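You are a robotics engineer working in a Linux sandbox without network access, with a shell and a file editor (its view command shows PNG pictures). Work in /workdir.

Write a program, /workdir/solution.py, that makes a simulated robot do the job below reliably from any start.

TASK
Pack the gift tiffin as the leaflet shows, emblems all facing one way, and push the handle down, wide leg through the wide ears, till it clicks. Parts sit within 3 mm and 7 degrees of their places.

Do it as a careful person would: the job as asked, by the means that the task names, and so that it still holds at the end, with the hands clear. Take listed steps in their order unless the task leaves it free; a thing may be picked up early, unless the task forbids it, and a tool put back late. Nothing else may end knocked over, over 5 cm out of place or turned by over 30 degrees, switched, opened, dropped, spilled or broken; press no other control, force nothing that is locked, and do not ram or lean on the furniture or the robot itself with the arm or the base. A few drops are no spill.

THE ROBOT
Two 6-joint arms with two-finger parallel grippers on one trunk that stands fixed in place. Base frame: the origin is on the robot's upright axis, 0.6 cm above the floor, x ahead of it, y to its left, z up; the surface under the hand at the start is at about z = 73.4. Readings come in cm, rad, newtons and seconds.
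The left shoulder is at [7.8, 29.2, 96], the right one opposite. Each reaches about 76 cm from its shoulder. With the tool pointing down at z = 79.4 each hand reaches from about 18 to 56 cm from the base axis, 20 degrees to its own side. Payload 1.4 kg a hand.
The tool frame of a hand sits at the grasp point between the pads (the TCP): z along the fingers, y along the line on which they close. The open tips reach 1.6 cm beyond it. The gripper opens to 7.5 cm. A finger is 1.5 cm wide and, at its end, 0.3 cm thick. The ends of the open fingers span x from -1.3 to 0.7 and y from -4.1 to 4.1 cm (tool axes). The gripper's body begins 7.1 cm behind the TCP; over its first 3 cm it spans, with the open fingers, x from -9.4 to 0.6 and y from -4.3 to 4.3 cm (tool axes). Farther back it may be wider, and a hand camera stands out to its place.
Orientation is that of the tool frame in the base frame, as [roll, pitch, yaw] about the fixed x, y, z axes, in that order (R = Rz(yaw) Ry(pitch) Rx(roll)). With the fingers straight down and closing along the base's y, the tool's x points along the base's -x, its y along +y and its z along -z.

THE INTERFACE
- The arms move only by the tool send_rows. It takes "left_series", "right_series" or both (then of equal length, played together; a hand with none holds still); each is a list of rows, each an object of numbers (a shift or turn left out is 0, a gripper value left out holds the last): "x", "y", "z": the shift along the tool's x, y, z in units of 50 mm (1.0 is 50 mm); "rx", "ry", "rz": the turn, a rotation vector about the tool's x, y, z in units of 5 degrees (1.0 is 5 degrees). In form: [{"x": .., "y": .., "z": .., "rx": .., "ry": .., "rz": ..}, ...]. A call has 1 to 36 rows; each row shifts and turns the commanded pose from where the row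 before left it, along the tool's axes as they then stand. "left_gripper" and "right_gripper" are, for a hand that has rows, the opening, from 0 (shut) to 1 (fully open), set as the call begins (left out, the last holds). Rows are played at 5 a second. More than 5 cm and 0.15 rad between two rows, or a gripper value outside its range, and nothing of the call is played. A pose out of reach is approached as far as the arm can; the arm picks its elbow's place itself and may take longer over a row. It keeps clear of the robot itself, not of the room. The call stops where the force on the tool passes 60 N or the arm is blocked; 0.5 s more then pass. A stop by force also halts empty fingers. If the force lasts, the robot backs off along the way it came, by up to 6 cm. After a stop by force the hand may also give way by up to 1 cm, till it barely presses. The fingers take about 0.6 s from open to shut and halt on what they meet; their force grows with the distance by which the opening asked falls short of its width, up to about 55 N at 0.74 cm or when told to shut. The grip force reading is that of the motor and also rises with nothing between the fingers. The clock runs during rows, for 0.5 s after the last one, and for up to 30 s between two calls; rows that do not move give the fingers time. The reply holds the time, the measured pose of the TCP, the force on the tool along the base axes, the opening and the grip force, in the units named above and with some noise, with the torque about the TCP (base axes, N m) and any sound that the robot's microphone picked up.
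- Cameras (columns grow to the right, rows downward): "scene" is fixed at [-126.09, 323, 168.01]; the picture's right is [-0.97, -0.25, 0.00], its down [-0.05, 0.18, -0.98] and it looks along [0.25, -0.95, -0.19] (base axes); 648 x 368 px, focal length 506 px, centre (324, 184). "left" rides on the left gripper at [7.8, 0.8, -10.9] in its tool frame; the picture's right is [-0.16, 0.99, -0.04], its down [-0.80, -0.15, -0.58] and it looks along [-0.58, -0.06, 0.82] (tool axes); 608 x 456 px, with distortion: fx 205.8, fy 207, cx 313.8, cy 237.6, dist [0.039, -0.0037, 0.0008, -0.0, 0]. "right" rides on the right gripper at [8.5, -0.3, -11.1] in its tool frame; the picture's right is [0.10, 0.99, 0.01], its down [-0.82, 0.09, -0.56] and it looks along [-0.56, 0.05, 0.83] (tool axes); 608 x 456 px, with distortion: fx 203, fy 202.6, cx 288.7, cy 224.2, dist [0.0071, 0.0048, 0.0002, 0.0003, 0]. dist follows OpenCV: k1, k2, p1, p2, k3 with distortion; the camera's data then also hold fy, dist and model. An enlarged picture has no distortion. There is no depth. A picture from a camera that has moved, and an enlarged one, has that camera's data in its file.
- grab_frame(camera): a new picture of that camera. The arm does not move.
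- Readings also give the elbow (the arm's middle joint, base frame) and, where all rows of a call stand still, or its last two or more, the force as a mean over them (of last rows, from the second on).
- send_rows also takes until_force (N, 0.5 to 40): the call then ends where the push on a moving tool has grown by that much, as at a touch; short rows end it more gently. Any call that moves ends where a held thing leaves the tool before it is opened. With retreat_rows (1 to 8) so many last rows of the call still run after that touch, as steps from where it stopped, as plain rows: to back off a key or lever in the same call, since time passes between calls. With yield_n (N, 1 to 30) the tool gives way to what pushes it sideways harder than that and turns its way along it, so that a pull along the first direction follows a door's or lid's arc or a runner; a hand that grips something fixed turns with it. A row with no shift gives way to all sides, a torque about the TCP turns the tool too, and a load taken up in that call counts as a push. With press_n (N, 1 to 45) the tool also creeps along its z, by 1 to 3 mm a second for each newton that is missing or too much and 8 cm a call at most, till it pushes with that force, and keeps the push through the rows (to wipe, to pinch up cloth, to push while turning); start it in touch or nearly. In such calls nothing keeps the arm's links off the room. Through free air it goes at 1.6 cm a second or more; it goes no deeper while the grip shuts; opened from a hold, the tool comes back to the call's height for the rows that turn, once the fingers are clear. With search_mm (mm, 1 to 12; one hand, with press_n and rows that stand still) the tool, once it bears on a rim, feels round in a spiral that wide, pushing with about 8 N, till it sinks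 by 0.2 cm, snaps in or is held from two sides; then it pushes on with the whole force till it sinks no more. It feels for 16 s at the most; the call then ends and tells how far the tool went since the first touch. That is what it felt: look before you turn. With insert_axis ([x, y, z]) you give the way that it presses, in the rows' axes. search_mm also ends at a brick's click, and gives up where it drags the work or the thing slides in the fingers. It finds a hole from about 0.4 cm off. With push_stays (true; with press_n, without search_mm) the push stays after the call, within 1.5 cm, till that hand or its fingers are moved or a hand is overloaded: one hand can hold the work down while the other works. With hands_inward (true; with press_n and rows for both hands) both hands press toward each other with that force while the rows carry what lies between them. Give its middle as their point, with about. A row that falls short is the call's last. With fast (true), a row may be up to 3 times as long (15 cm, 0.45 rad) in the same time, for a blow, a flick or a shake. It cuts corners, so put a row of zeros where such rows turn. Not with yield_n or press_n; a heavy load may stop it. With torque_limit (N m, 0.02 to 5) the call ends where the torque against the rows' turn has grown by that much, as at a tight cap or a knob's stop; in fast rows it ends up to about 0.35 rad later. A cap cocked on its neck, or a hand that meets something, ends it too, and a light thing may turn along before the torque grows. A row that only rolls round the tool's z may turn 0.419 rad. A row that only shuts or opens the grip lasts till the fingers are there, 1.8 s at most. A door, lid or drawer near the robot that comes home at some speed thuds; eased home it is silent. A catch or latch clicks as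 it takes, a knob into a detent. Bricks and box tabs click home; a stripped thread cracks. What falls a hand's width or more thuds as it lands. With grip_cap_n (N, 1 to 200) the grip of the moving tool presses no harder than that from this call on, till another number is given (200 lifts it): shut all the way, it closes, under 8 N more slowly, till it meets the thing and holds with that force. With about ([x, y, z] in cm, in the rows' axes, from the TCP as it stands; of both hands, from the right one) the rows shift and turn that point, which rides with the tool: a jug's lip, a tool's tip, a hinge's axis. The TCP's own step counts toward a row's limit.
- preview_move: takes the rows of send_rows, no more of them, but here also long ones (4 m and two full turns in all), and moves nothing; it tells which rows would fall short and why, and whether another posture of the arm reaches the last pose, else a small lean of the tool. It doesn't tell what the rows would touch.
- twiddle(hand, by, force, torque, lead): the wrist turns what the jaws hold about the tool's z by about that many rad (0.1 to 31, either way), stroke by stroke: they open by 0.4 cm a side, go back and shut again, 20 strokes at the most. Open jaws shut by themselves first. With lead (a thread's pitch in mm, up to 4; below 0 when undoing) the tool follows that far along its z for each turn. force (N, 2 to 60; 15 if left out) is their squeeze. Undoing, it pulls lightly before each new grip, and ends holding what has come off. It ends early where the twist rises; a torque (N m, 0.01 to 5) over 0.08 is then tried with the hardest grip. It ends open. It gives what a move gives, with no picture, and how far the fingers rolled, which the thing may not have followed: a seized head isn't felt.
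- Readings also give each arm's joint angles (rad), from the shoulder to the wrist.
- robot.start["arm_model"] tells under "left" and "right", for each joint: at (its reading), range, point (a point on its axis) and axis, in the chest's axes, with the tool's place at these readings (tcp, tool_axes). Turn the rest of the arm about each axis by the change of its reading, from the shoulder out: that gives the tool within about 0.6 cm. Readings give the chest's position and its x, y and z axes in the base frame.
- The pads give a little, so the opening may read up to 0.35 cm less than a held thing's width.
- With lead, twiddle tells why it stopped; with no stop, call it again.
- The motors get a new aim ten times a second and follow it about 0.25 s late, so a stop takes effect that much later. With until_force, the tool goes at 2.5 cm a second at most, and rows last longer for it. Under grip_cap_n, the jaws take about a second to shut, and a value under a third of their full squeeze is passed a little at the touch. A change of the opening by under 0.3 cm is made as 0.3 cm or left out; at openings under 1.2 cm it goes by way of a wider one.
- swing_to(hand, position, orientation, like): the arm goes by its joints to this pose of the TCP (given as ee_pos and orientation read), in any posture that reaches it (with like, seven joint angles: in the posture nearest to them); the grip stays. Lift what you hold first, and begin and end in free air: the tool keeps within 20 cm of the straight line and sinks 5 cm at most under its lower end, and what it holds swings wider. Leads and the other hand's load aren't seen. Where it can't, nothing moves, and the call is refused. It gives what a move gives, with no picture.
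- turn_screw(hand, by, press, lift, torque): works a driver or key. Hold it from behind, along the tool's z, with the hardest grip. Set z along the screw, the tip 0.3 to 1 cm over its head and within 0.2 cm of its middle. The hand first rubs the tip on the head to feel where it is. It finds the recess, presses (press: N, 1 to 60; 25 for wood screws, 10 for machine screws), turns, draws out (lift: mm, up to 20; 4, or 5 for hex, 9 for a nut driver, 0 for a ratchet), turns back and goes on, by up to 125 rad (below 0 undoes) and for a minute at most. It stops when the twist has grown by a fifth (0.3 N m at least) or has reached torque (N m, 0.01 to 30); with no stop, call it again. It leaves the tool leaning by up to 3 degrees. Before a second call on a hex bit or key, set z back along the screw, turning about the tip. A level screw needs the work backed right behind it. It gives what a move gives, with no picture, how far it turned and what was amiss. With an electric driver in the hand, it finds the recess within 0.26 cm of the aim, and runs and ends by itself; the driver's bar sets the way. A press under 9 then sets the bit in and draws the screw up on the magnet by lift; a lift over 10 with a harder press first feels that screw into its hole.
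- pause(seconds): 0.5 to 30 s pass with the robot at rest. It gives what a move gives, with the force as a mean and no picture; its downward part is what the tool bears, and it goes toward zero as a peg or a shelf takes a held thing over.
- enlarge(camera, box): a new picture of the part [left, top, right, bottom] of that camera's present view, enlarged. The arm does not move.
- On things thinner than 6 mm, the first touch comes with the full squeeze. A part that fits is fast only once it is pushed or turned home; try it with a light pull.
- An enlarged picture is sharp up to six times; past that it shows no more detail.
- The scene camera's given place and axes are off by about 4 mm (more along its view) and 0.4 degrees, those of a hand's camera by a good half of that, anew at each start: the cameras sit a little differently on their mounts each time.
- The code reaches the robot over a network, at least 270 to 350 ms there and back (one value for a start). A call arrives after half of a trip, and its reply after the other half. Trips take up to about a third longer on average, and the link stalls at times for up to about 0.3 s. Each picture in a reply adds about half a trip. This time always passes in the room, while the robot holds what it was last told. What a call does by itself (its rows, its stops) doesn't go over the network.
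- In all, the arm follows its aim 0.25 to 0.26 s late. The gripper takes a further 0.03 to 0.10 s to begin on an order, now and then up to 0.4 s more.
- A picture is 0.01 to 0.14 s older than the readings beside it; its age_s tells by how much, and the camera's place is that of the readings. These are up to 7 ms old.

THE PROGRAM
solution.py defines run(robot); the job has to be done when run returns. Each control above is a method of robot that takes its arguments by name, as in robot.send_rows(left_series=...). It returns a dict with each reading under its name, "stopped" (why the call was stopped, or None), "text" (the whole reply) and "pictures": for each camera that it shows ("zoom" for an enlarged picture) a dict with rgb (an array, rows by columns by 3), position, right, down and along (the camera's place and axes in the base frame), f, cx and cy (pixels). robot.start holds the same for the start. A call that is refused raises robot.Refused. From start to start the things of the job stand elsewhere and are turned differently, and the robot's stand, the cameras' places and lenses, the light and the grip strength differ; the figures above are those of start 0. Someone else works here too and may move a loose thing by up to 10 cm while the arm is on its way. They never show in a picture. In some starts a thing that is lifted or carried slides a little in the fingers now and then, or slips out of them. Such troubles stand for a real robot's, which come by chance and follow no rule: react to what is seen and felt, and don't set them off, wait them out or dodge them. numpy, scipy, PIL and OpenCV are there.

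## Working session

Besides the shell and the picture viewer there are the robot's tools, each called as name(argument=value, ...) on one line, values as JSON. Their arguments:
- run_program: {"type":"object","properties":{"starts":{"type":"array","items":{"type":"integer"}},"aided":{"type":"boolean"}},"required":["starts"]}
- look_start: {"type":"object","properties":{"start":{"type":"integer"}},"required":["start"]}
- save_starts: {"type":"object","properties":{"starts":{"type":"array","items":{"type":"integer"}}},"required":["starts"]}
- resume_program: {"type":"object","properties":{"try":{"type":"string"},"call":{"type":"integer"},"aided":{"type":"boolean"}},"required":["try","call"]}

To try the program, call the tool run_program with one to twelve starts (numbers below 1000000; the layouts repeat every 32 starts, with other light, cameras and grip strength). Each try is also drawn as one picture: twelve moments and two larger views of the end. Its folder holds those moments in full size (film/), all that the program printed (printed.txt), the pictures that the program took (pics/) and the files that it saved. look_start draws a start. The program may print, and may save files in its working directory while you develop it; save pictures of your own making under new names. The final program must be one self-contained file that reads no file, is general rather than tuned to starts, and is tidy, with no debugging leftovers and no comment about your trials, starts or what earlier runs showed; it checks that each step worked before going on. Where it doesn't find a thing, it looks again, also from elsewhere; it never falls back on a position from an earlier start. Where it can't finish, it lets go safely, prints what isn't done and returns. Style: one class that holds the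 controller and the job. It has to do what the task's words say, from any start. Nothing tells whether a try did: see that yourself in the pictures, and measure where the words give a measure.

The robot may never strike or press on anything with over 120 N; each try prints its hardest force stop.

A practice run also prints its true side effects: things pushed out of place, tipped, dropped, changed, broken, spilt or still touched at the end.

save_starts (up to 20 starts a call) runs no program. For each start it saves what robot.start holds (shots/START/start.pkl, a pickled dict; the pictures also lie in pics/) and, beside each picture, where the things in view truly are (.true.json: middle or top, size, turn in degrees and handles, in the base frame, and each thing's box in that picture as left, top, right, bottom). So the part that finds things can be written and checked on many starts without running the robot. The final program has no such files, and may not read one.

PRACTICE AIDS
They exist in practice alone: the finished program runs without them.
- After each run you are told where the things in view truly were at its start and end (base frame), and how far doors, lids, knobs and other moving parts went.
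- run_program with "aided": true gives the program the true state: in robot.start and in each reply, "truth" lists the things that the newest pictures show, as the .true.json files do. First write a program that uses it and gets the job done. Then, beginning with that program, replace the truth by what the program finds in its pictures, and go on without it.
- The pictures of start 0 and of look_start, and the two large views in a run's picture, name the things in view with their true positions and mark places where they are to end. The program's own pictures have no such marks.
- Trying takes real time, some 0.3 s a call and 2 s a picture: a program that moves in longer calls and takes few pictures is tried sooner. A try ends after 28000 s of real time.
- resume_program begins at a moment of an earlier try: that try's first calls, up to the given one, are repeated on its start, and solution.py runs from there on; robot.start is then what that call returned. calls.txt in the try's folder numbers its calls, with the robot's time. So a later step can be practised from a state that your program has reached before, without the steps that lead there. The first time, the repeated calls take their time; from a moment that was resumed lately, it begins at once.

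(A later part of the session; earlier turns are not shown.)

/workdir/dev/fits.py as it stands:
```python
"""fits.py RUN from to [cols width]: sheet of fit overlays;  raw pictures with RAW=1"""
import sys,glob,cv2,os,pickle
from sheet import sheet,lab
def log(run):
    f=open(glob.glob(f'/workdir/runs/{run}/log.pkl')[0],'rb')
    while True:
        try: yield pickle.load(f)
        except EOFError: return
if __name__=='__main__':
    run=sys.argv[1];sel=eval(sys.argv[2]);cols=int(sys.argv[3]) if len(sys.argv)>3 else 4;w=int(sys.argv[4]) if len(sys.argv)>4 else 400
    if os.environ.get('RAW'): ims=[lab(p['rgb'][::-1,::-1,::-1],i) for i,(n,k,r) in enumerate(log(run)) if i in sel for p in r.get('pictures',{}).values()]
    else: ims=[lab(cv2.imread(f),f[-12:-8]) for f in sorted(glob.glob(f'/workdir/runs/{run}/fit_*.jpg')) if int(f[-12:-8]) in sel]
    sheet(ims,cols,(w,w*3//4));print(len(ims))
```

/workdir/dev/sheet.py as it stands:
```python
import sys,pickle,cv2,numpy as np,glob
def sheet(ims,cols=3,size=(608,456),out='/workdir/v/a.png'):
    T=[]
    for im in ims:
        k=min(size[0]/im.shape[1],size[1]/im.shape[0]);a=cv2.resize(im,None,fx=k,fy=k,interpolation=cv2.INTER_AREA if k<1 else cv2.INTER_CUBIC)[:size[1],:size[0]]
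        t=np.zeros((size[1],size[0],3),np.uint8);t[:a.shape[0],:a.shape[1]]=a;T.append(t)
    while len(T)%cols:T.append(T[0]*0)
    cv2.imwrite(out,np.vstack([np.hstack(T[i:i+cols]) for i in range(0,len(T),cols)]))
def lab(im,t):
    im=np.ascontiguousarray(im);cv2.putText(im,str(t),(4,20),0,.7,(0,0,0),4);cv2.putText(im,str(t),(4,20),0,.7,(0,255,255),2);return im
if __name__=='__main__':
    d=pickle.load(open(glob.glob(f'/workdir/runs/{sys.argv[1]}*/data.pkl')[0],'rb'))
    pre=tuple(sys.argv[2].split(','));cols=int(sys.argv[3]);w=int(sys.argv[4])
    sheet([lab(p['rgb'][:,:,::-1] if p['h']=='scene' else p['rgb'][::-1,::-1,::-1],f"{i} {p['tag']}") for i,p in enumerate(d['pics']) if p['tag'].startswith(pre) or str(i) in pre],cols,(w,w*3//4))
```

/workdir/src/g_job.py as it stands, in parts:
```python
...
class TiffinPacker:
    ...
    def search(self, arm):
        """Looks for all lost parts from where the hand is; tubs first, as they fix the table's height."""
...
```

```bash
cd /workdir && cat src/a_geometry.py src/b_arms.py src/c_shapes.py src/e_vision.py
```

```text
"""Packs the gift tiffin: three tins, four tubs, the lid and the handle.

The hand cameras find each part by fitting its outline. The same sightings calibrate both arms,
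the table's height and the size of the parts. Lengths are in cm, angles in rad, and poses are
4 x 4 matrices, most functions taking stacks of them.
"""
import copy
import itertools
import re
from types import SimpleNamespace as Record

import cv2
import numpy as np
from numpy.linalg import inv, norm
from scipy.ndimage import gaussian_filter1d
from scipy.spatial import ConvexHull
from scipy.spatial.transform import Rotation

X, Y, Z = range(3)
DEG = np.pi / 180


# ---------------------------------------------------------------- Poses

def shift(x=0.0, y=0.0, z=0.0):
    offset = np.stack(np.broadcast_arrays(x, y, z), axis=-1)
    pose = np.tile(np.eye(4), offset.shape[:-1] + (1, 1))
    pose[..., :3, 3] = offset
    return pose


def turn(axis, angle):
    i, j = (axis + 1) % 3, (axis + 2) % 3
    pose = np.tile(np.eye(4), np.shape(angle) + (1, 1))
    pose[..., i, i] = pose[..., j, j] = np.cos(angle)
    pose[..., j, i], pose[..., i, j] = np.sin(angle), -np.sin(angle)
    return pose


def from_vector(vector):
    """The pose with the position vector[:3] and the rotation vector vector[3:]."""
    pose = shift(*vector[:3])
    pose[:3, :3] = Rotation.from_rotvec(vector[3:]).as_matrix()
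    return pose


def difference(a, b):
    """Shift and rotation vector that lead from pose b to pose a, in the outer axes."""
    rotation = Rotation.from_matrix((a @ inv(b))[..., :3, :3]).as_rotvec()
    return np.concatenate([a[..., :3, 3] - b[..., :3, 3], rotation], axis=-1)


def displaced(pose, vector):
    """The pose shifted, and turned about its own origin, by a vector as difference() gives."""
    return shift(*pose[:3, 3]) @ from_vector(vector) @ shift(*-pose[:3, 3]) @ pose


def stretched(pose, factor):
    """The pose that much farther from the origin."""
    pose = np.array(pose)
    pose[..., :3, 3] *= factor
    return pose


def motion_slopes(frames, point):
    """For each frame, how a point moves and turns as the frame shifts along and turns about its axes."""
    return [np.block([[frame[:3, :3], np.cross(frame[:3, :3].T, point - frame[:3, 3]).T],
                      [np.zeros((3, 3)), frame[:3, :3]]]) for frame in frames]


def least_squares(terms, size):
    """The step that best cancels terms of (columns, slopes, miss, covariance), and their misfit."""
    normal, pull, misfit = np.zeros((size, size)), np.zeros(size), 0.0
    for columns, slopes, miss, covariance in terms:
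        weight = inv(covariance)
        normal[np.ix_(columns, columns)] += slopes.T @ weight @ slopes
        pull[columns] -= slopes.T @ weight @ miss
        misfit += miss @ weight @ miss
    return np.linalg.solve(normal, pull), misfit


def apply(pose, points):
    return np.atleast_2d(points) @ np.swapaxes(pose[..., :3, :3], -1, -2) + pose[..., None, :3, 3]


def yaw_of(pose):
    return np.arctan2(pose[..., 1, 0], pose[..., 0, 0])


def lean_of(pose):
    return np.arccos(np.clip(pose[..., 2, 2], -1, 1))


def levelled(pose):
    return shift(*pose[:3, 3]) @ turn(Z, yaw_of(pose))


def bearing(origin, points):
    return np.arctan2(points[..., 1] - origin[1], points[..., 0] - origin[0])


def unit(vector):
    return vector / np.maximum(norm(vector, axis=-1, keepdims=True), 1e-12)


def grid(*axes):
    """All combinations of the given values, as one flat array for each axis."""
    return [values.ravel() for values in np.meshgrid(*axes, indexing="ij")]


# ---------------------------------------------------------------- Arms

SHOULDERS = {"left": np.array([6.0, 30.0, 96.0]), "right": np.array([6.0, -30.0, 96.0])}
LINKS = [(shift(), Z), (shift(2.0), Y), (shift(z=26.4), Y), (shift(24.5, 0, 6.0), Y),
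         (shift(7.4), Z), (shift(), X)]
FLANGE = turn(Y, 90 * DEG) @ shift(4.4, 0, 16.63)
JOINT_LOW = np.array([-2.58, -1.536, -1.536, -1.536, -1.536, -2.059])
JOINT_HIGH = np.array([2.58, 2.059, 1.483, 1.536, 1.536, 2.059])
TIP = 1.6
FULL_OPENING = 7.5


def joint_frames(hand, joints):
    """The frames of the six joints and, last, that of the tool."""
    frames = [shift(*SHOULDERS[hand])]
    for k, (link, axis) in enumerate(LINKS):
        frames.append(frames[-1] @ link @ turn(axis, joints[..., k]))
    return frames[1:] + [frames[-1] @ FLANGE]


def overhangs(hand, joints):
    """The lever by which the hand's weight turns each joint."""
    *frames, tool = joint_frames(hand, joints)
    return np.stack([np.cross((tool - frame)[..., :3, 3], frame[..., :3, axis])[..., 2]
                     for frame, (_, axis) in zip(frames, LINKS)], axis=-1)


def solve_joints(hand, tool, offsets=0.0):
    """The joint angles for a tool pose, and the least angle left to a limit or to full stretch."""
    wrist = shift(*-SHOULDERS[hand]) @ tool @ inv(FLANGE)
    swing = np.arctan2(wrist[..., 1, 3], wrist[..., 0, 3])
    wrist = turn(Z, -swing) @ wrist
    pitch = np.arctan2(-wrist[..., 2, 0], wrist[..., 0, 0])
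    sway = np.arcsin(np.clip(wrist[..., 1, 0], -1, 1))
    roll = np.arctan2(-wrist[..., 1, 2], wrist[..., 1, 1])
    out = wrist[..., 0, 3] - 2.0 - 7.4 * np.cos(pitch)
    up = wrist[..., 2, 3] + 7.4 * np.sin(pitch)
    upper, fore = 26.4, np.hypot(24.5, 6.0)
    bend = np.arccos(np.clip((out**2 + up**2 - upper**2 - fore**2) / (2 * upper * fore), -1, 1))
    lift = np.arctan2(out, up) - np.arctan2(fore * np.sin(bend), upper + fore * np.cos(bend))
    elbow = bend - np.arctan2(24.5, 6.0)
    joints = np.stack([swing, lift, elbow, pitch - lift - elbow, sway, roll], axis=-1) - offsets
    slack = np.minimum(joints - JOINT_LOW, JOINT_HIGH - joints).min(axis=-1)
    return joints, np.minimum(slack, (upper + fore - np.hypot(out, up) - 0.55) / 15)


def pointing(heading, tilt):
    """The tool's orientation with the fingers tilted from straight down toward a heading."""
    return turn(Z, heading) @ turn(Y, np.pi - tilt)


def rows_along(poses):
    steps = difference(inv(poses[:-1]) @ poses[1:], np.eye(4)) / ([5.0] * 3 + [5 * DEG] * 3)
    return [dict(zip(("x", "y", "z", "rx", "ry", "rz"), map(float, step))) for step in steps]


def straight(hand, start, end, pace=1.0):
    """Tool poses, one for each row, that ease along a line while the wrist's joints move evenly."""
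    def at(shares):
        poses = joint_frames(hand, first + np.outer(shares, last - first))[-1]
        points = start[:3, 3] + np.outer(shares, (end - start)[:3, 3])
        poses = turn(Z, bearing(base, points) - bearing(base, poses[:, :3, 3])) @ poses
        poses[:, :3, 3] = points
        return poses

    base = SHOULDERS[hand]
    first, last = solve_joints(hand, np.array([start, end]))[0]
    probes = at(np.linspace(0, 1, 5))
    angle = 4 * norm(difference(probes[1:], probes[:-1])[:, 3:], axis=1).max()
    count = int(max(norm((end - start)[:3, 3]) / 2.4, angle / 0.075) / pace) + 1
    shares = np.arange(1, count + 1) / count
    return at(shares**2 * (3 - 2 * shares))


# ---------------------------------------------------------------- Shapes

def lathe(profile, count=48):
    angles = np.arange(count) * 2 * np.pi / count
    return np.array([(r * np.cos(a), r * np.sin(a), z) for r, z in profile for a in angles])


def block(xs, ys, zs):
    return np.array(list(itertools.product(xs, ys, zs)), float)


def make_shape(solids, rim=None, marks=(), **facts):
    """A union of convex solids, with points along all their edges.

    rim is the radius and height of a dark band round the top of the first solid.
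    marks are level polygons, each with the index of the solid on whose top it is drawn.
    """
    planes, edges = [], []
    for index, corners in enumerate(solids):
        hull = ConvexHull(corners)
        normals = hull.equations[:, :3]
        planes.append(np.unique(hull.equations.round(5), axis=0))
        edges += [(*corners[np.delete(hull.simplices[face], k)], normals[[face, other]], index)
                  for (face, k), other in np.ndenumerate(hull.neighbors)
                  if other > face and normals[face] @ normals[other] < 0.99999]
    edges += [(corners[k - 1], corners[k], [[0, 0, 1], [0, 0, -1]], index)
              for corners, index in marks for k in range(len(corners))]
    samples = []
    for a, b, faces, index in edges:
        count = max(1, round(norm(b - a) / 0.25))
        samples += [[*(a + (b - a) * (n + 0.5) / count), *(b - a), *np.ravel(faces), index]
                    for n in range(count)]
    samples = np.array(samples)
    return Record(solids=solids, planes=planes, rim=rim, points=samples[:, :3],
                  tangents=unit(samples[:, 3:6]), faces=samples[:, 6:12].reshape(-1, 2, 3),
                  solid=samples[:, 12].astype(int), **facts)


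# ---------------------------------------------------------------- Pictures

# How far from an outline edges are sought, in cm, round after round.
SPREADS = (0.2, 0.14, 0.1, 0.07, 0.05, 0.04, 0.04)


def make_view(picture):
    """A picture as brightness and two colour differences; `clear` marks what is not covered."""
    rgb = np.asarray(picture["rgb"], np.float32)
    red, green, blue = cv2.split(np.sqrt(rgb / max(float(np.percentile(rgb, 80)), 40.0) + 0.03))
    image = cv2.merge([(red + green + blue) / 3, red - green, (red + green) / 2 - blue])
    return Record(rgb=rgb, image=cv2.GaussianBlur(image, (0, 0), 0.8), focal=picture["f"],
                  centre=np.array([picture["cx"], picture["cy"]]) - 0.5,
                  clear=np.pad(np.ones(np.subtract(rgb.shape[:2], 8), np.uint8), 4))


def camera_of(picture):
    axes = Rotation.from_matrix(np.c_[picture["right"], picture["down"], picture["along"]])
    return from_vector([*picture["position"], *axes.as_rotvec()])


def project(view, points):
    return points[..., :2] / np.maximum(points[..., 2:], 0.5) * view.focal + view.centre


def pixels_at(image, pixels):
    column, row = np.moveaxis(np.rint(pixels).astype(int), -1, 0)
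    return image[row.clip(0, image.shape[0] - 1), column.clip(0, image.shape[1] - 1)]


def area_of(view, solids, margin):
    """The pixels that convex solids, given in the camera's frame, cover with a margin in cm."""
    area = np.zeros_like(view.clear)
    for corners in solids:
        if corners[:, 2].max() > 1:
            hull = cv2.convexHull(project(view, corners).astype(np.int32))
            width = int(2 * abs(margin) * view.focal / max(corners[:, 2].mean(), 8)) + 1
            cv2.fillConvexPoly(area, hull, 1)
            cv2.polylines(area, [hull], True, int(margin > 0), width)
    return area


def hidden_by(planes, points, eye):
    near = points @ planes[:, :3].T + planes[:, 3] - 0.04
    far = planes[:, :3] @ eye + planes[:, 3] - 0.04
    share = near / np.where(near == far, 1e-9, near - far)
    enter = np.where(near > 0, np.where(far > 0, 2, share), 0).max(axis=1)
    leave = np.where((near <= 0) & (far > 0), share, 1).min(axis=1)
    return enter < leave


def outline(view, shape, pose, above):
    """The edges that a shape shows above a height of its own, and where they lie in the view."""
    eye = inv(pose)[:3, 3]
    facing = np.einsum("nij,nj->ni", shape.faces, unit(eye - shape.points))
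    contour = facing.prod(axis=1) < 0
    crease = (facing.min(axis=1) > 0.15) & (shape.faces.prod(axis=1).sum(axis=1) < 0.3)
    below = shape.rim[1] - 0.3 if shape.rim else np.inf
    heights = shape.points[:, 2]
    keep = np.flatnonzero((contour | crease) & (heights > above) & (heights < below))
    for index, planes in enumerate(shape.planes):
        others = keep[shape.solid[keep] != index]
        keep = np.setdiff1d(keep, others[hidden_by(planes, shape.points[others], eye)])
    points, tangents, solid = shape.points[keep], shape.tangents[keep], shape.solid[keep]
    weight = np.where(contour[keep], 1.0, 0.5)
    if shape.rim:
        ring = lathe([shape.rim], 96)
        along = unit(np.cross([0, 0, 1], ring))
        across = unit(np.cross(along, eye - ring))
        across *= np.c_[0.095 * norm(across[:, :2], axis=1) + 0.08 * abs(across[:, 2])]
        points = np.r_[points, ring + across, ring - across]
        tangents = np.r_[tangents, along, -along]
        solid, weight = np.r_[solid, [-1] * 192], np.r_[weight, [1.0] * 192]
    seen = apply(pose, points)
    pixels = project(view, seen)
    along = unit(project(view, apply(pose, points + 0.01 * tangents)) - pixels)
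    return Record(points=points, seen=seen, pixels=pixels, along=along, solid=solid,
                  across=along[:, ::-1] * [-1, 1], dark=solid < 0,
                  weight=weight * norm(np.cross(tangents, unit(eye - points)), axis=1))


def edge_field(image):
    """For each pixel, the doubled direction of its edge and the direction of rising brightness."""
    image = cv2.GaussianBlur(image, (0, 0), 0.7)
    gx, gy = cv2.Sobel(image, -1, 1, 0) / 8, cv2.Sobel(image, -1, 0, 1) / 8
    xx, yy, xy = (gx * gx).sum(axis=2), (gy * gy).sum(axis=2), (gx * gy).sum(axis=2)
    energy = xx + yy + 0.02**2
    return np.dstack([(xx - yy) / energy, 2 * xy / energy,
                      gx[..., 0] / np.sqrt(energy), gy[..., 0] / np.sqrt(energy)])


def edge_pattern(across, dark):
    """What edge_field() holds on an edge with the given normal, or on the side of a dark band."""
    x, y = across.T
    return np.where(np.c_[dark], np.c_[0 * across, across], np.c_[x*x - y*y, 2*x*y, 0 * across])


def slide_outline(view, shape, poses, reach, above):
    """Each pose slid across the view to where its outline fits best; the best ones first."""
    depths = apply(poses, shape.middle)[:, 0, 2]
    cell = max(1.0, 0.11 * view.focal / depths.mean())
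    small = [cv2.resize(image, None, fx=1 / cell, fy=1 / cell, interpolation=cv2.INTER_AREA)
             for image in (view.image, view.clear)]
    span = int(reach * view.focal / depths.mean() / cell) + 1
    field = np.pad(edge_field(small[0]) * small[1][..., None], [[2 * span], [2 * span], [0]])
    found = []
    for pose, depth in zip(poses, depths):
        edges = outline(view, shape, pose, above)
        cells = np.rint((edges.pixels + 0.5) / cell - 0.5).astype(int) + span
        pattern = np.float32(edge_pattern(edges.across, edges.dark) * np.c_[edges.weight])
        inside = ((cells >= 0) & (cells < np.add(small[1].shape[::-1], 2 * span))).all(axis=1)
        score = np.zeros((2 * span + 1, 2 * span + 1), np.float32)
        for (x, y), wanted in zip(cells[inside], pattern[inside]):
            score += field[y:y + 2 * span + 1, x:x + 2 * span + 1] @ wanted
        offset = np.subtract(cv2.minMaxLoc(score)[3], span) * cell * depth / view.focal
        found.append((score.max() / edges.weight.sum(), shift(*offset) @ pose))
    return [pose for _, pose in sorted(found, key=lambda entry: -entry[0])]


def nearest_edges(view, edges, spread):
    """For each point of an outline, the pixels across it to a picture edge, and how sure it is."""
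    steps = np.arange(-int(2.5 * spread) - 4, int(2.5 * spread) + 5.0)
    line = edges.pixels[:, None] + edges.across[:, None] * steps[:, None]
    profile = np.mean([cv2.remap(view.image, np.float32(line + side * edges.along[:, None]), None,
                                 cv2.INTER_LINEAR, borderMode=cv2.BORDER_REPLICATE)
                       for side in (-3, -1.5, 0, 1.5, 3)], axis=0)
    slope = gaussian_filter1d(profile, 1.0, axis=1, order=1, mode="nearest")
    size = norm(slope, axis=2)
    before, here, after = size[:, :-2], size[:, 1:-1], size[:, 2:]
    peak = (here > before) & (here >= after) & (here > 0.006)
    peak &= ~np.c_[edges.dark] | (slope[:, 1:-1, 0] > 0)
    merit = peak * here / (here + 0.03) * np.exp(-0.5 * (steps[1:-1] / spread)**2)
    best = np.arange(len(merit)), merit.argmax(axis=1)
    before, here, after, peak = before[best], here[best], after[best], peak[best]
    fraction = 0.5 * (before - after) / np.minimum(before - 2 * here + after, -1e-9)
    return steps[1:-1][best[1]] + peak * fraction, peak * here / (here + 0.015)


def snap_outline(view, shape, pose, above, doubt, spreads=SPREADS):
    """Draws an outline onto the picture's edges; doubt is how far it may turn about each axis."""
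    first = pose
    for spread in spreads:
        edges = outline(view, shape, pose, above)
        zoom = view.focal / np.maximum(edges.seen[:, 2], 3)
        width = max(1.5, spread * zoom.mean())
        offset, sure = nearest_edges(view, edges, width)
        shown = edges.weight * pixels_at(view.clear, edges.pixels)
        rays = (edges.pixels - view.centre) / view.focal
        normals = np.c_[edges.across, -(edges.across * rays).sum(axis=1)]
        miss = offset / zoom / norm(normals, axis=1).clip(1)
        normals = unit(normals) @ pose[:3, :3]
        slopes = np.c_[normals, np.cross(edges.points, normals)]
        spring = np.r_[[0.02] * 3, (2.5 * spread / np.array(doubt))**2]
        back, step = difference(inv(pose) @ first, np.eye(4)), np.zeros(6)
        for _ in range(5):
            weight = sure * shown / (1 + ((miss - slopes @ step) * 2 * zoom / width)**2)**2
            information = slopes.T @ (slopes * weight[:, None])
            step = np.linalg.solve(information + np.diag(spring),
                                   slopes.T @ (weight * miss) + spring * back)
        pose = pose @ from_vector(step)
    close = np.exp(-((miss - slopes @ step) / np.maximum(0.06, 1.4 / zoom))**4)
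    met = shown * close * (sure > 0)
    return Record(pose=pose, information=information / 0.12**2, merit=(met - 0.45 * shown).sum(),
                  support=met.sum() / max(shown.sum(), 1), shown=shown.sum() / edges.weight.sum())


def fit_shape(view, shape, guesses, reach, lean, above, halves=(0,)):
    """The best fit of a shape within reach of any guessed pose, leaning about that far from it.

    A shape with a wide and a narrow end is also tried turned, near each of the given angles; the
    result's `rival` is then the worst of those fits. With no angle, the fit is only a rough one.
    """
    def nearer(pose, distances):
        return shift(*np.outer(unit(apply(pose, shape.middle)[0]), distances)) @ pose

    def best(poses):
        doubt = lean, lean, 0.001 if shape.turns is None else 0.1
        return max((snap_outline(view, shape, pose, above, doubt) for pose in poses),
                   key=lambda fit: fit.merit)

    stride = 0.015 * norm(apply(guesses[0], shape.middle))
    count = int(np.clip(reach / stride / 2, 1, 3))
    distances = 2 * stride * np.arange(-count, count + 1)
    poses = np.concatenate([nearer(pose, distances) for pose in guesses])
    pose = slide_outline(view, shape, poses, reach, above)[0]
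    poses = slide_outline(view, shape, nearer(pose, stride * np.arange(-2, 3)), 0.5, above)
    if not halves:
        return best(poses[:1])
    fit = best([best([*poses[:3], guesses[0]]).pose])
    if shape.turns is not None:
        poses = slide_outline(view, shape, fit.pose @ turn(Z, shape.turns), 0, above)[:3]
        fits = sorted((best(np.array([fit.pose, *poses]) @ turn(Z, half)) for half in halves),
                      key=lambda fit: fit.merit)
        return Record(**vars(fits[-1]), rival=fits[0])
    return fit


def paint_of(view, shape, pose):
    """The median colour of a shape's painted surface, or None where too little of it shows."""
    pixels = project(view, apply(pose, shape.paint))
    facing = (unit(inv(pose)[:3, 3] - shape.paint) * shape.facing).sum(axis=1)
    shown = (facing > max(0.1, 0.6 * facing.max())) & (pixels_at(view.clear, pixels) > 0)
    return np.median(pixels_at(view.rgb, pixels[shown]), axis=0) if shown.sum() > 7 else None


def tint_of(rgb, table):
    """Red over green, green over blue and half the brightness, as logarithms against the table."""
    logs = np.log((rgb + 5) / (table + 5))
    return logs @ np.array([[1, 0, 1 / 6], [-1, 1, 1 / 6], [0, -1, 1 / 6]])


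def likeness(tint, paint):
    """From 0 to 1, how well a tint agrees with a paint that may be paler or deeper."""
    share = tint[..., :2] @ paint[:2] / norm(paint[:2])**2
    off = norm(tint - share.clip(0.5, 1.6)[..., None] * paint, axis=-1)
    return (4 * share - 0.8).clip(0, 1) * np.exp(-0.5 * (off / 0.25)**2)


def ring_scores(image, clear, radius):
    """For each pixel, the share of a circle round it that has edges along it."""
    y, x = np.mgrid[-int(radius) - 4:int(radius) + 5, -int(radius) - 4:int(radius) + 5]
    band = np.exp(-0.5 * (np.hypot(x, y) - radius)**2 / 1.1**2)
    field, twice = edge_field(image) * clear[..., None], 2 * np.arctan2(y, x)
    return sum(cv2.filter2D(field[..., k], -1, band * wave(twice) / band.sum())
               for k, wave in enumerate((np.cos, np.sin)))
```

```bash
cd /workdir && cat > dev/slides.py <<'E'
import sys,glob,re
import numpy as np
for p in sorted(glob.glob('runs/%s/trace.txt'%sys.argv[1])):
    last=None
    for l in open(p):
        if 'PICK' in l: last=l.split()[1]
        m=re.search(r'load (.*?) sup.*moved \[(.*?)\] (w\S+)',l)
        if m:
            v=np.array(m.group(2).split(),float)
            if np.linalg.norm(v[:3])>0.45 or np.linalg.norm(v[3:])>6: print(p.split('/')[1],*l.split()[:2],'pick@',last,m.group(1),v,m.group(3))
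        if 'left the tool' in l and '!!' in l or 'not as it was' in l: print(p.split('/')[1],'pick@',last,l.strip()[:90])
E
python3 dev/slides.py "0[12]*"
```

```text
021_start11 47 102 pick@ 59 deep tin [-0.39 -0.37 -0.15  1.87  0.07 -2.5 ] w0.36
021_start27 67 150 pick@ 120 first choco tub [-0.42 -0.    0.23 -0.16 -1.67  0.05] w5.11
021_start27 223 549 pick@ 510 cheese tub [-0.78  0.05  0.15  0.05 -0.55 -0.02] w5.11
021_start27 265 654 pick@ 624 red tin [ 0.12 -0.08  0.7   1.13 -1.83 -0.06] w0.39
021_start27 348 816 pick@ 795 handle [-0.27 -0.5   0.55  2.77 -1.68 -0.19] w1.87
022_start6 pick@ 425 209  458   RAISE in measure_load the red tin is not as it was in the fingers
022_start6 pick@ 425 214  475   RAISE in measure_load the red tin is not as it was in the fingers
022_start6 pick@ 425 218  482   RAISE in measure_load the red tin is not as it was in the fingers
022_start6 pick@ 425 222  489   RAISE in measure_load the red tin is not as it was in the fingers
022_start6 pick@ 425 225  496    !! stopped in row 7 (left hand): the held thing left the tool; the commanded p
022_start6 244 543 pick@ 498 red tin [ 0.55  0.04  0.58 -0.24  2.53  1.78] w0.36
022_start6 pick@ 566 257  576   RAISE in measure_load the red tin is not as it was in the fingers
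022_start6 pick@ 566 262  590   RAISE in measure_load the red tin is not as it was in the fingers
022_start6 pick@ 566 266  597   RAISE in measure_load the red tin is not as it was in the fingers
```

```bash
cd /workdir && grep -H "SEATED \(lid\|red\|yellow\|handle\)" runs/02[12]*/trace.txt | cut -c6-150 | sed 's/trace.txt//'; grep -B14 -A12 "UNSEATED lid" runs/022_start3/trace.txt | head -60 | cut -c1-170
```

```text
021_start0/: 185  396  SEATED yellow tin [0.00 0.00 0.00] yaw 0.0 lean 0.0
021_start0/: 315  721  SEATED red tin [0.00 0.00 0.00] yaw 0.0 lean 0.0
021_start0/: 366  828  SEATED lid [0.00 0.00 0.00] yaw -20.0 lean 0.0
021_start0/: 404  908  SEATED handle [0.03 -0.02 -0.12] yaw -0.1 lean 1.1
021_start11/: 176  414  SEATED yellow tin [0.00 -0.00 0.00] yaw 0.0 lean 0.0
021_start11/: 234  540  SEATED red tin [0.00 0.00 0.00] yaw -0.0 lean 0.0
021_start11/: 314  714  SEATED lid [0.00 0.00 0.00] yaw -90.0 lean 0.0
021_start11/: 356  800  SEATED handle [-0.26 0.39 -0.18] yaw 0.3 lean 0.9
021_start2/: 139  300  SEATED yellow tin [0.00 0.00 0.00] yaw 0.0 lean 0.0
021_start2/: 187  407  SEATED red tin [0.00 0.00 0.00] yaw 0.0 lean 0.0
021_start2/: 239  520  SEATED lid [0.00 0.00 0.00] yaw 60.0 lean 0.0
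021_start2/: 276  591  SEATED handle [0.10 0.01 -0.29] yaw 2.2 lean 0.6
021_start27/: 207  510  SEATED yellow tin [0.00 0.00 0.00] yaw 0.0 lean 0.0
021_start27/: 275  674  SEATED red tin [0.00 0.00 0.00] yaw 0.0 lean 0.0
021_start27/: 336  795  SEATED lid [0.00 0.00 0.00] yaw 120.0 lean 0.0
022_start3/: 183  392  SEATED yellow tin [-0.05 -0.01 0.00] yaw 0.1 lean 0.1 TRUE[-0.1 0.0] dz0.0 y0 t0
022_start3/: 238  512  SEATED red tin [0.01 0.01 -0.05] yaw -0.3 lean 0.7 TRUE[0.0 0.1] dz0.0 y0 t0
022_start3/: 292  630  UNSEATED lid [-0.07 -0.02 0.33] yaw -80.0 lean 0.7 TRUE[-0.1 -0.1] dz0.1 y142 t0
022_start4/: 142  286  SEATED yellow tin [-0.00 -0.04 -0.10] yaw -0.2 lean 0.1 TRUE[0.1 -0.1] dz0.0 y0 t0
022_start4/: 198  401  SEATED red tin [-0.10 -0.11 -0.03] yaw -0.1 lean 0.3 TRUE[-0.1 -0.1] dz0.0 y-1 t0
022_start4/: 250  506  SEATED lid [0.22 -0.00 0.18] yaw -40.0 lean 0.7 TRUE[0.0 0.0] dz-0.1 y-142 t1
022_start4/: 290  580  SEATED handle [0.10 0.27 -0.13] yaw 0.1 lean 0.8 TRUE[0.0 0.2] dz-0.1 y1 t0
022_start5/: 161  345  SEATED yellow tin [0.07 -0.18 0.01] yaw 0.4 lean 0.5 TRUE[0.0 -0.1] dz0.0 y0 t0
022_start5/: 217  480  SEATED red tin [-0.02 -0.15 0.06] yaw -0.3 lean 1.1 TRUE[0.0 -0.1] dz-0.0 y0 t0
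022_start5/: 276  617  SEATED lid [0.06 0.01 0.14] yaw -30.0 lean 0.5 TRUE[0.1 -0.1] dz-0.0 y-103 t0
022_start5/: 313  684  SEATED handle [-0.27 0.14 -0.10] yaw -1.1 lean 0.8 TRUE[0.0 0.1] dz-0.0 y-1 t0
022_start6/: 167  366  SEATED yellow tin [-0.10 -0.09 0.14] yaw -0.5 lean 1.1 TRUE[-0.1 0.0] dz-0.0 y-1 t0
 282  614      . [0.12 -0.05 0.04 -0.36 -0.60 0.06] z94.3 F [-2 2 0] w1.95
 283  616      . [0.04 -0.03 0.13 -0.15 -0.45 -0.02] z94.3 F [4 -3 1] w1.95
 283  616   settled in 3 [0.04 -0.03 0.13 -0.15 -0.45 -0.02] F [4 -3 1]
 284  616   load lid sup 0.92 sh 0.75 [38.28 11.33 90.89] y-88.1 l0.4 moved [-0.00 -0.00 -0.00 0.00 -0.00 0.00] w1.95 ERR[0.19 -0.07 0.19]
 284  616   see l red tin sup 0.89 sh 0.57 lead 0 #18 [38.39 11.30 84.42] y-8.1 l0.0 mf 146/63 s0.959 t73.66 ERR[0.29 -0.19 0.02] dyaw -0.1
 285  619      . [-0.02 -0.04 -0.17 -0.03 -0.20 0.08] z92.7 F [0 0 2] w1.95
 286  620      . [0.01 0.04 -0.03 -0.03 -0.20 0.20] z92.7 F [0 0 2] w1.95
 286  620   settled in 2 [0.01 0.04 -0.03 -0.03 -0.20 0.20] F [0 0 2]
 287  622      . [0.00 0.01 0.03 -0.02 -0.20 0.08] z92.2 F [-1 0 2] w1.95
 288  623      . [0.00 0.05 -0.24 -0.03 -0.20 0.20] z91.8 F [2 -2 11] w1.95
 288  623   LET_GO
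 290  628      . [-0.31 0.19 0.31 0.24 0.31 0.08] z93.3 F [-1 -0 -4] w3.15
 291  630      . [-0.37 0.21 0.18 0.23 0.30 0.20] z97.8 F [-1 0 -3] w3.15
 292  630   see l lid sup 0.96 sh 1.00 #19 [38.32 11.28 88.83] y-88.1 l0.7 mf 146/64 s0.959 t73.66 ERR[0.20 -0.10 0.23]
 292  630  UNSEATED lid [-0.07 -0.02 0.33] yaw -80.0 lean 0.7 TRUE[-0.1 -0.1] dz0.1 y142 t0
 292  630  PICK lid left cost 1.4 tilt 21 to [38.39 11.30 88.51] y-8.1 l0.0
 293  633   went l [37.8 11.6 98.3] q [-0.52 0.23 -0.00 1.03 0.02 -0.04] miss [-0.2 0.5 0.2 0.8 0.2 0.6]
 294  633   see l lid sup 0.98 sh 1.00 #19 [38.32 11.28 88.82] y-88.1 l0.7 mf 146/65 s0.959 t73.66 ERR[0.20 -0.11 0.22]
 295  636      . [0.23 -0.14 -0.07 -0.09 -0.28 0.28] z95.5 F [3 -1 2] w4.23
 296  636   see l lid sup 0.94 sh 1.00 #19 [38.35 11.31 88.81] y-88.1 l0.8 mf 147/66 s0.959 t73.66 ERR[0.23 -0.08 0.21]
 297  638      . [0.04 0.02 -0.19 0.02 -0.21 0.24] z94.7 F [0 0 2] w4.23
 297  638   settled in 1 [0.04 0.02 -0.19 0.02 -0.21 0.24] F [0 0 2]
 298  640      . [0.04 -0.06 -0.07 0.02 -0.21 0.19] z93.3 F [0 -0 2] w4.23
 299  642      . [-0.06 0.04 0.05 0.03 -0.21 0.19] z92.3 F [0 -1 2] w4.23
 299  642   settled in 1 [-0.06 0.04 0.05 0.03 -0.21 0.19] F [0 -1 2]
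 301  646      . [-0.04 0.04 0.45 -0.10 -0.33 0.17] z94.3 F [0 1 -6] w1.92
 302  648      . [-0.07 0.01 0.21 -0.10 -0.33 0.28] z98.3 F [0 -0 -5] w1.92
```

```bash
cd /workdir && awk '$1>=301' runs/022_start3/trace.txt | head -40 | cut -c1-170; ls runs/022_start3 | grep -v "fit_\|state_"; python3 dev/fits.py 022_start3 "[292,303]" 3 500
```

```text
 301  646      . [-0.04 0.04 0.45 -0.10 -0.33 0.17] z94.3 F [0 1 -6] w1.92
 302  648      . [-0.07 0.01 0.21 -0.10 -0.33 0.28] z98.3 F [0 -0 -5] w1.92
 303  648   load lid sup 0.95 sh 0.75 [38.30 11.38 94.59] y-88.1 l0.6 moved [0.03 0.06 0.02 -0.06 0.01 0.02] w1.92 ERR[0.19 -0.01 0.29]
 303  648  STACK
 304  651   went l [38.0 11.5 96.5] q [-0.52 0.25 0.04 0.98 0.02 -0.04] miss [0.3 -0.2 -0.2 -0.4 -0.5 0.1]
 305  651   load lid sup 0.90 sh 0.75 [38.10 11.48 93.18] y-88.2 l0.6 moved [0.00 0.00 -0.00 0.00 -0.00 -0.00] w1.92 ERR[0.22 -0.03 0.18] tilt 1
 305  651   NOT l red tin sup 0.42 sh 0.64 lead 0
 305  651   RAISE in look the red tin is not where it was 
 305  651  RECOVER
 307  655      . [0.27 -0.20 -0.19 -0.41 -0.53 0.10] z96.5 F [0 -1 1] w1.92
 307  655  SEARCH
 309  661  went l [32.4 20.1 98.4] q [-0.26 0.24 -0.01 1.43 0.00 -0.61] miss [-0.5 -0.2 0.1 -0.8 0.6 0.6]
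 309  661  SEARCH
 311  665  went l [32.4 11.3 101.1] q [-0.52 0.08 0.06 1.17 -0.00 -0.61] miss [0.2 -0.4 0.1 -1.2 -1.0 0.2]
 311  665  SEARCH
 313  671  went l [29.8 43.9 98.5] q [0.52 0.24 -0.01 1.43 -0.00 -0.00] miss [-0.2 -0.4 -0.1 -1.0 0.4 -0.5]
 313  671  SEARCH
 315  675  went l [28.4 52.7 100.9] q [0.79 0.08 0.06 1.17 -0.00 0.00] miss [0.3 0.0 -0.1 0.3 -1.2 -0.4]
 315  675  SEARCH
 318  684  went r [27.0 -6.6 100.6] q [0.79 0.08 0.06 1.17 -0.00 0.61] miss [0.1 0.1 0.1 -0.3 -0.2 -1.1]
 318  684  SEARCH
 320  690  went r [41.7 -34.6 102.6] q [0.00 0.00 0.13 1.01 0.00 -1.22] miss [0.1 -0.1 0.1 -0.5 -0.1 0.2]
 320  690  SEARCH
 322  697  went r [38.1 -19.4 101.7] q [0.26 0.00 0.13 1.01 -0.00 0.61] miss [0.0 0.1 0.1 -0.1 -0.1 -1.0]
 322  697  SEARCH
 324  702  went r [33.0 -23.4 99.1] q [0.26 0.20 -0.00 1.38 -0.00 -0.00] miss [-0.2 -0.1 0.1 -0.8 0.5 0.1]
 324  702  SEARCH
 327  714  went l [29.3 2.2 103.7] q [-0.79 -0.07 0.21 0.82 -0.00 -0.61] miss [0.5 -0.7 0.4 -2.2 -1.2 0.4]
 327  714  SEARCH
 329  719  went l [39.6 23.8 102.4] q [-0.17 -0.02 0.15 0.95 0.00 -0.00] miss [0.1 -0.2 0.0 -0.6 -0.5 -0.7]
 329  719  SEARCH
 331  725  went l [35.9 35.4 99.8] q [0.26 0.16 0.01 1.31 0.00 -0.61] miss [-0.2 -0.3 -0.1 -1.0 -0.0 0.6]
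 331  725  SEARCH
 333  731  went l [29.2 46.5 98.4] q [0.52 0.24 -0.01 1.43 -0.00 0.61] miss [-0.3 -0.3 -0.2 -0.6 0.4 -0.6]
 333  731  SEARCH
 335  735  went l [19.7 62.3 101.7] q [1.05 0.08 0.06 1.17 0.00 1.22] miss [0.3 0.4 0.1 1.3 -1.0 -0.7]
 335  735  SEARCH
 336  735  RAISE in advance not found: red tin 
 336  735  RECOVER
 338  739      . [0.32 0.38 0.10 1.27 -0.99 -0.75] z101.7 F [3 1 -2] w1.92
calls.txt
film
film.png
log.pkl
pics
printed.txt
solution.py
trace.txt
2
```

View /workdir/v/a.png

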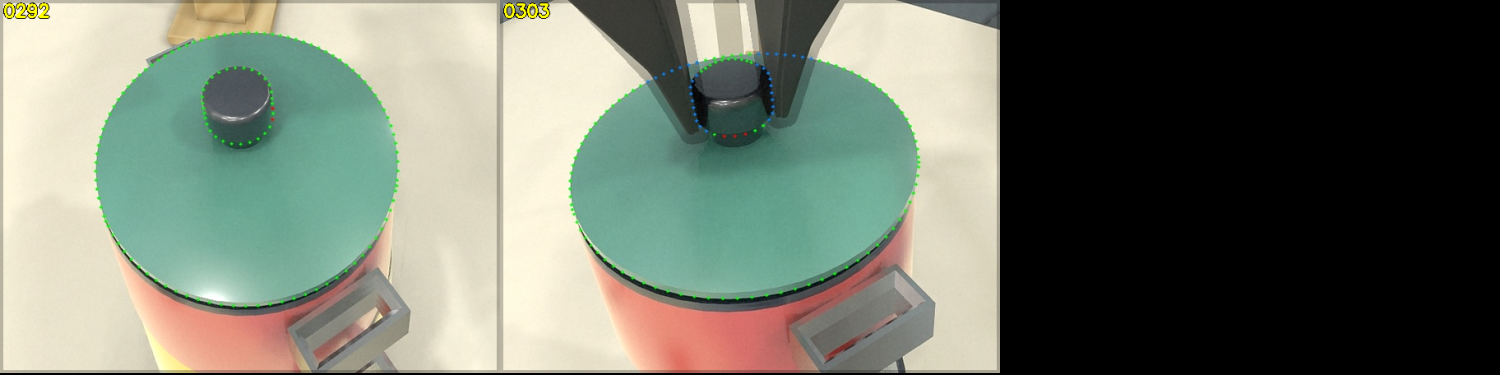

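```bash
cd /workdir && python3 - <<'E'
import glob,re,numpy as np
for p in sorted(glob.glob('runs/02[012]*/trace.txt')):
    z0=None;dn=[];up=[];last=[]
    L=open(p).read().split('\n')
    for i,l in enumerate(L):
        m=re.search(r'\. \[.*\] z(\S+) F \[(.*?)\]',l)
        if m:
            z=float(m.group(1));f=float(m.group(2).split()[2])
            if 'LET_GO' in L[i+1]: last.append(int(f))
            elif z0 is not None and z<z0-0.3: dn.append(f)
            elif z0 is not None and z>z0+0.3: up.append(f)
            z0=z
        if 'went' in l: z0=None
    if dn: print(p[5:17],np.percentile(dn,[0,10,50,90,100]),np.percentile(up,[0,50,100]),last)
E
```

```text
021_start0/t [ 0.  1.  2.  3. 13.] [-5. -3. -1.] [5, -1, 3, 4, 10, 3]
021_start11/ [-1.  1.  2.  3.  4.] [-5.  -3.5  0. ] [6, -3, 3, 3, 7, 7, 3, 9, 3]
021_start2/t [0. 1. 2. 3. 5.] [-5. -4. -2.] [6, 3, 3, 4, 3, 5, 13, 3]
021_start27/ [-2. -1.  2.  3.  6.] [-6. -3.  1.] [7, 2, 2, 9, 0, 8]
022_start3/t [0. 2. 2. 3. 4.] [-6.  -3.5 -2. ] [8, 1, 2, 1, 7, 11]
022_start4/t [-1.  1.  2.  3.  4.] [-5. -4.  0.] [2, 1, 1, 2, 1, 5, 2]
022_start5/t [-1.  1.  2.  3.  4.] [-5. -4.  0.] [5, 5, 2, 5, 4, 8, 4]
022_start6/t [-1.  1.  2.  3.  4.] [-8. -4.  1.] [9, 6, 6, 7]
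```

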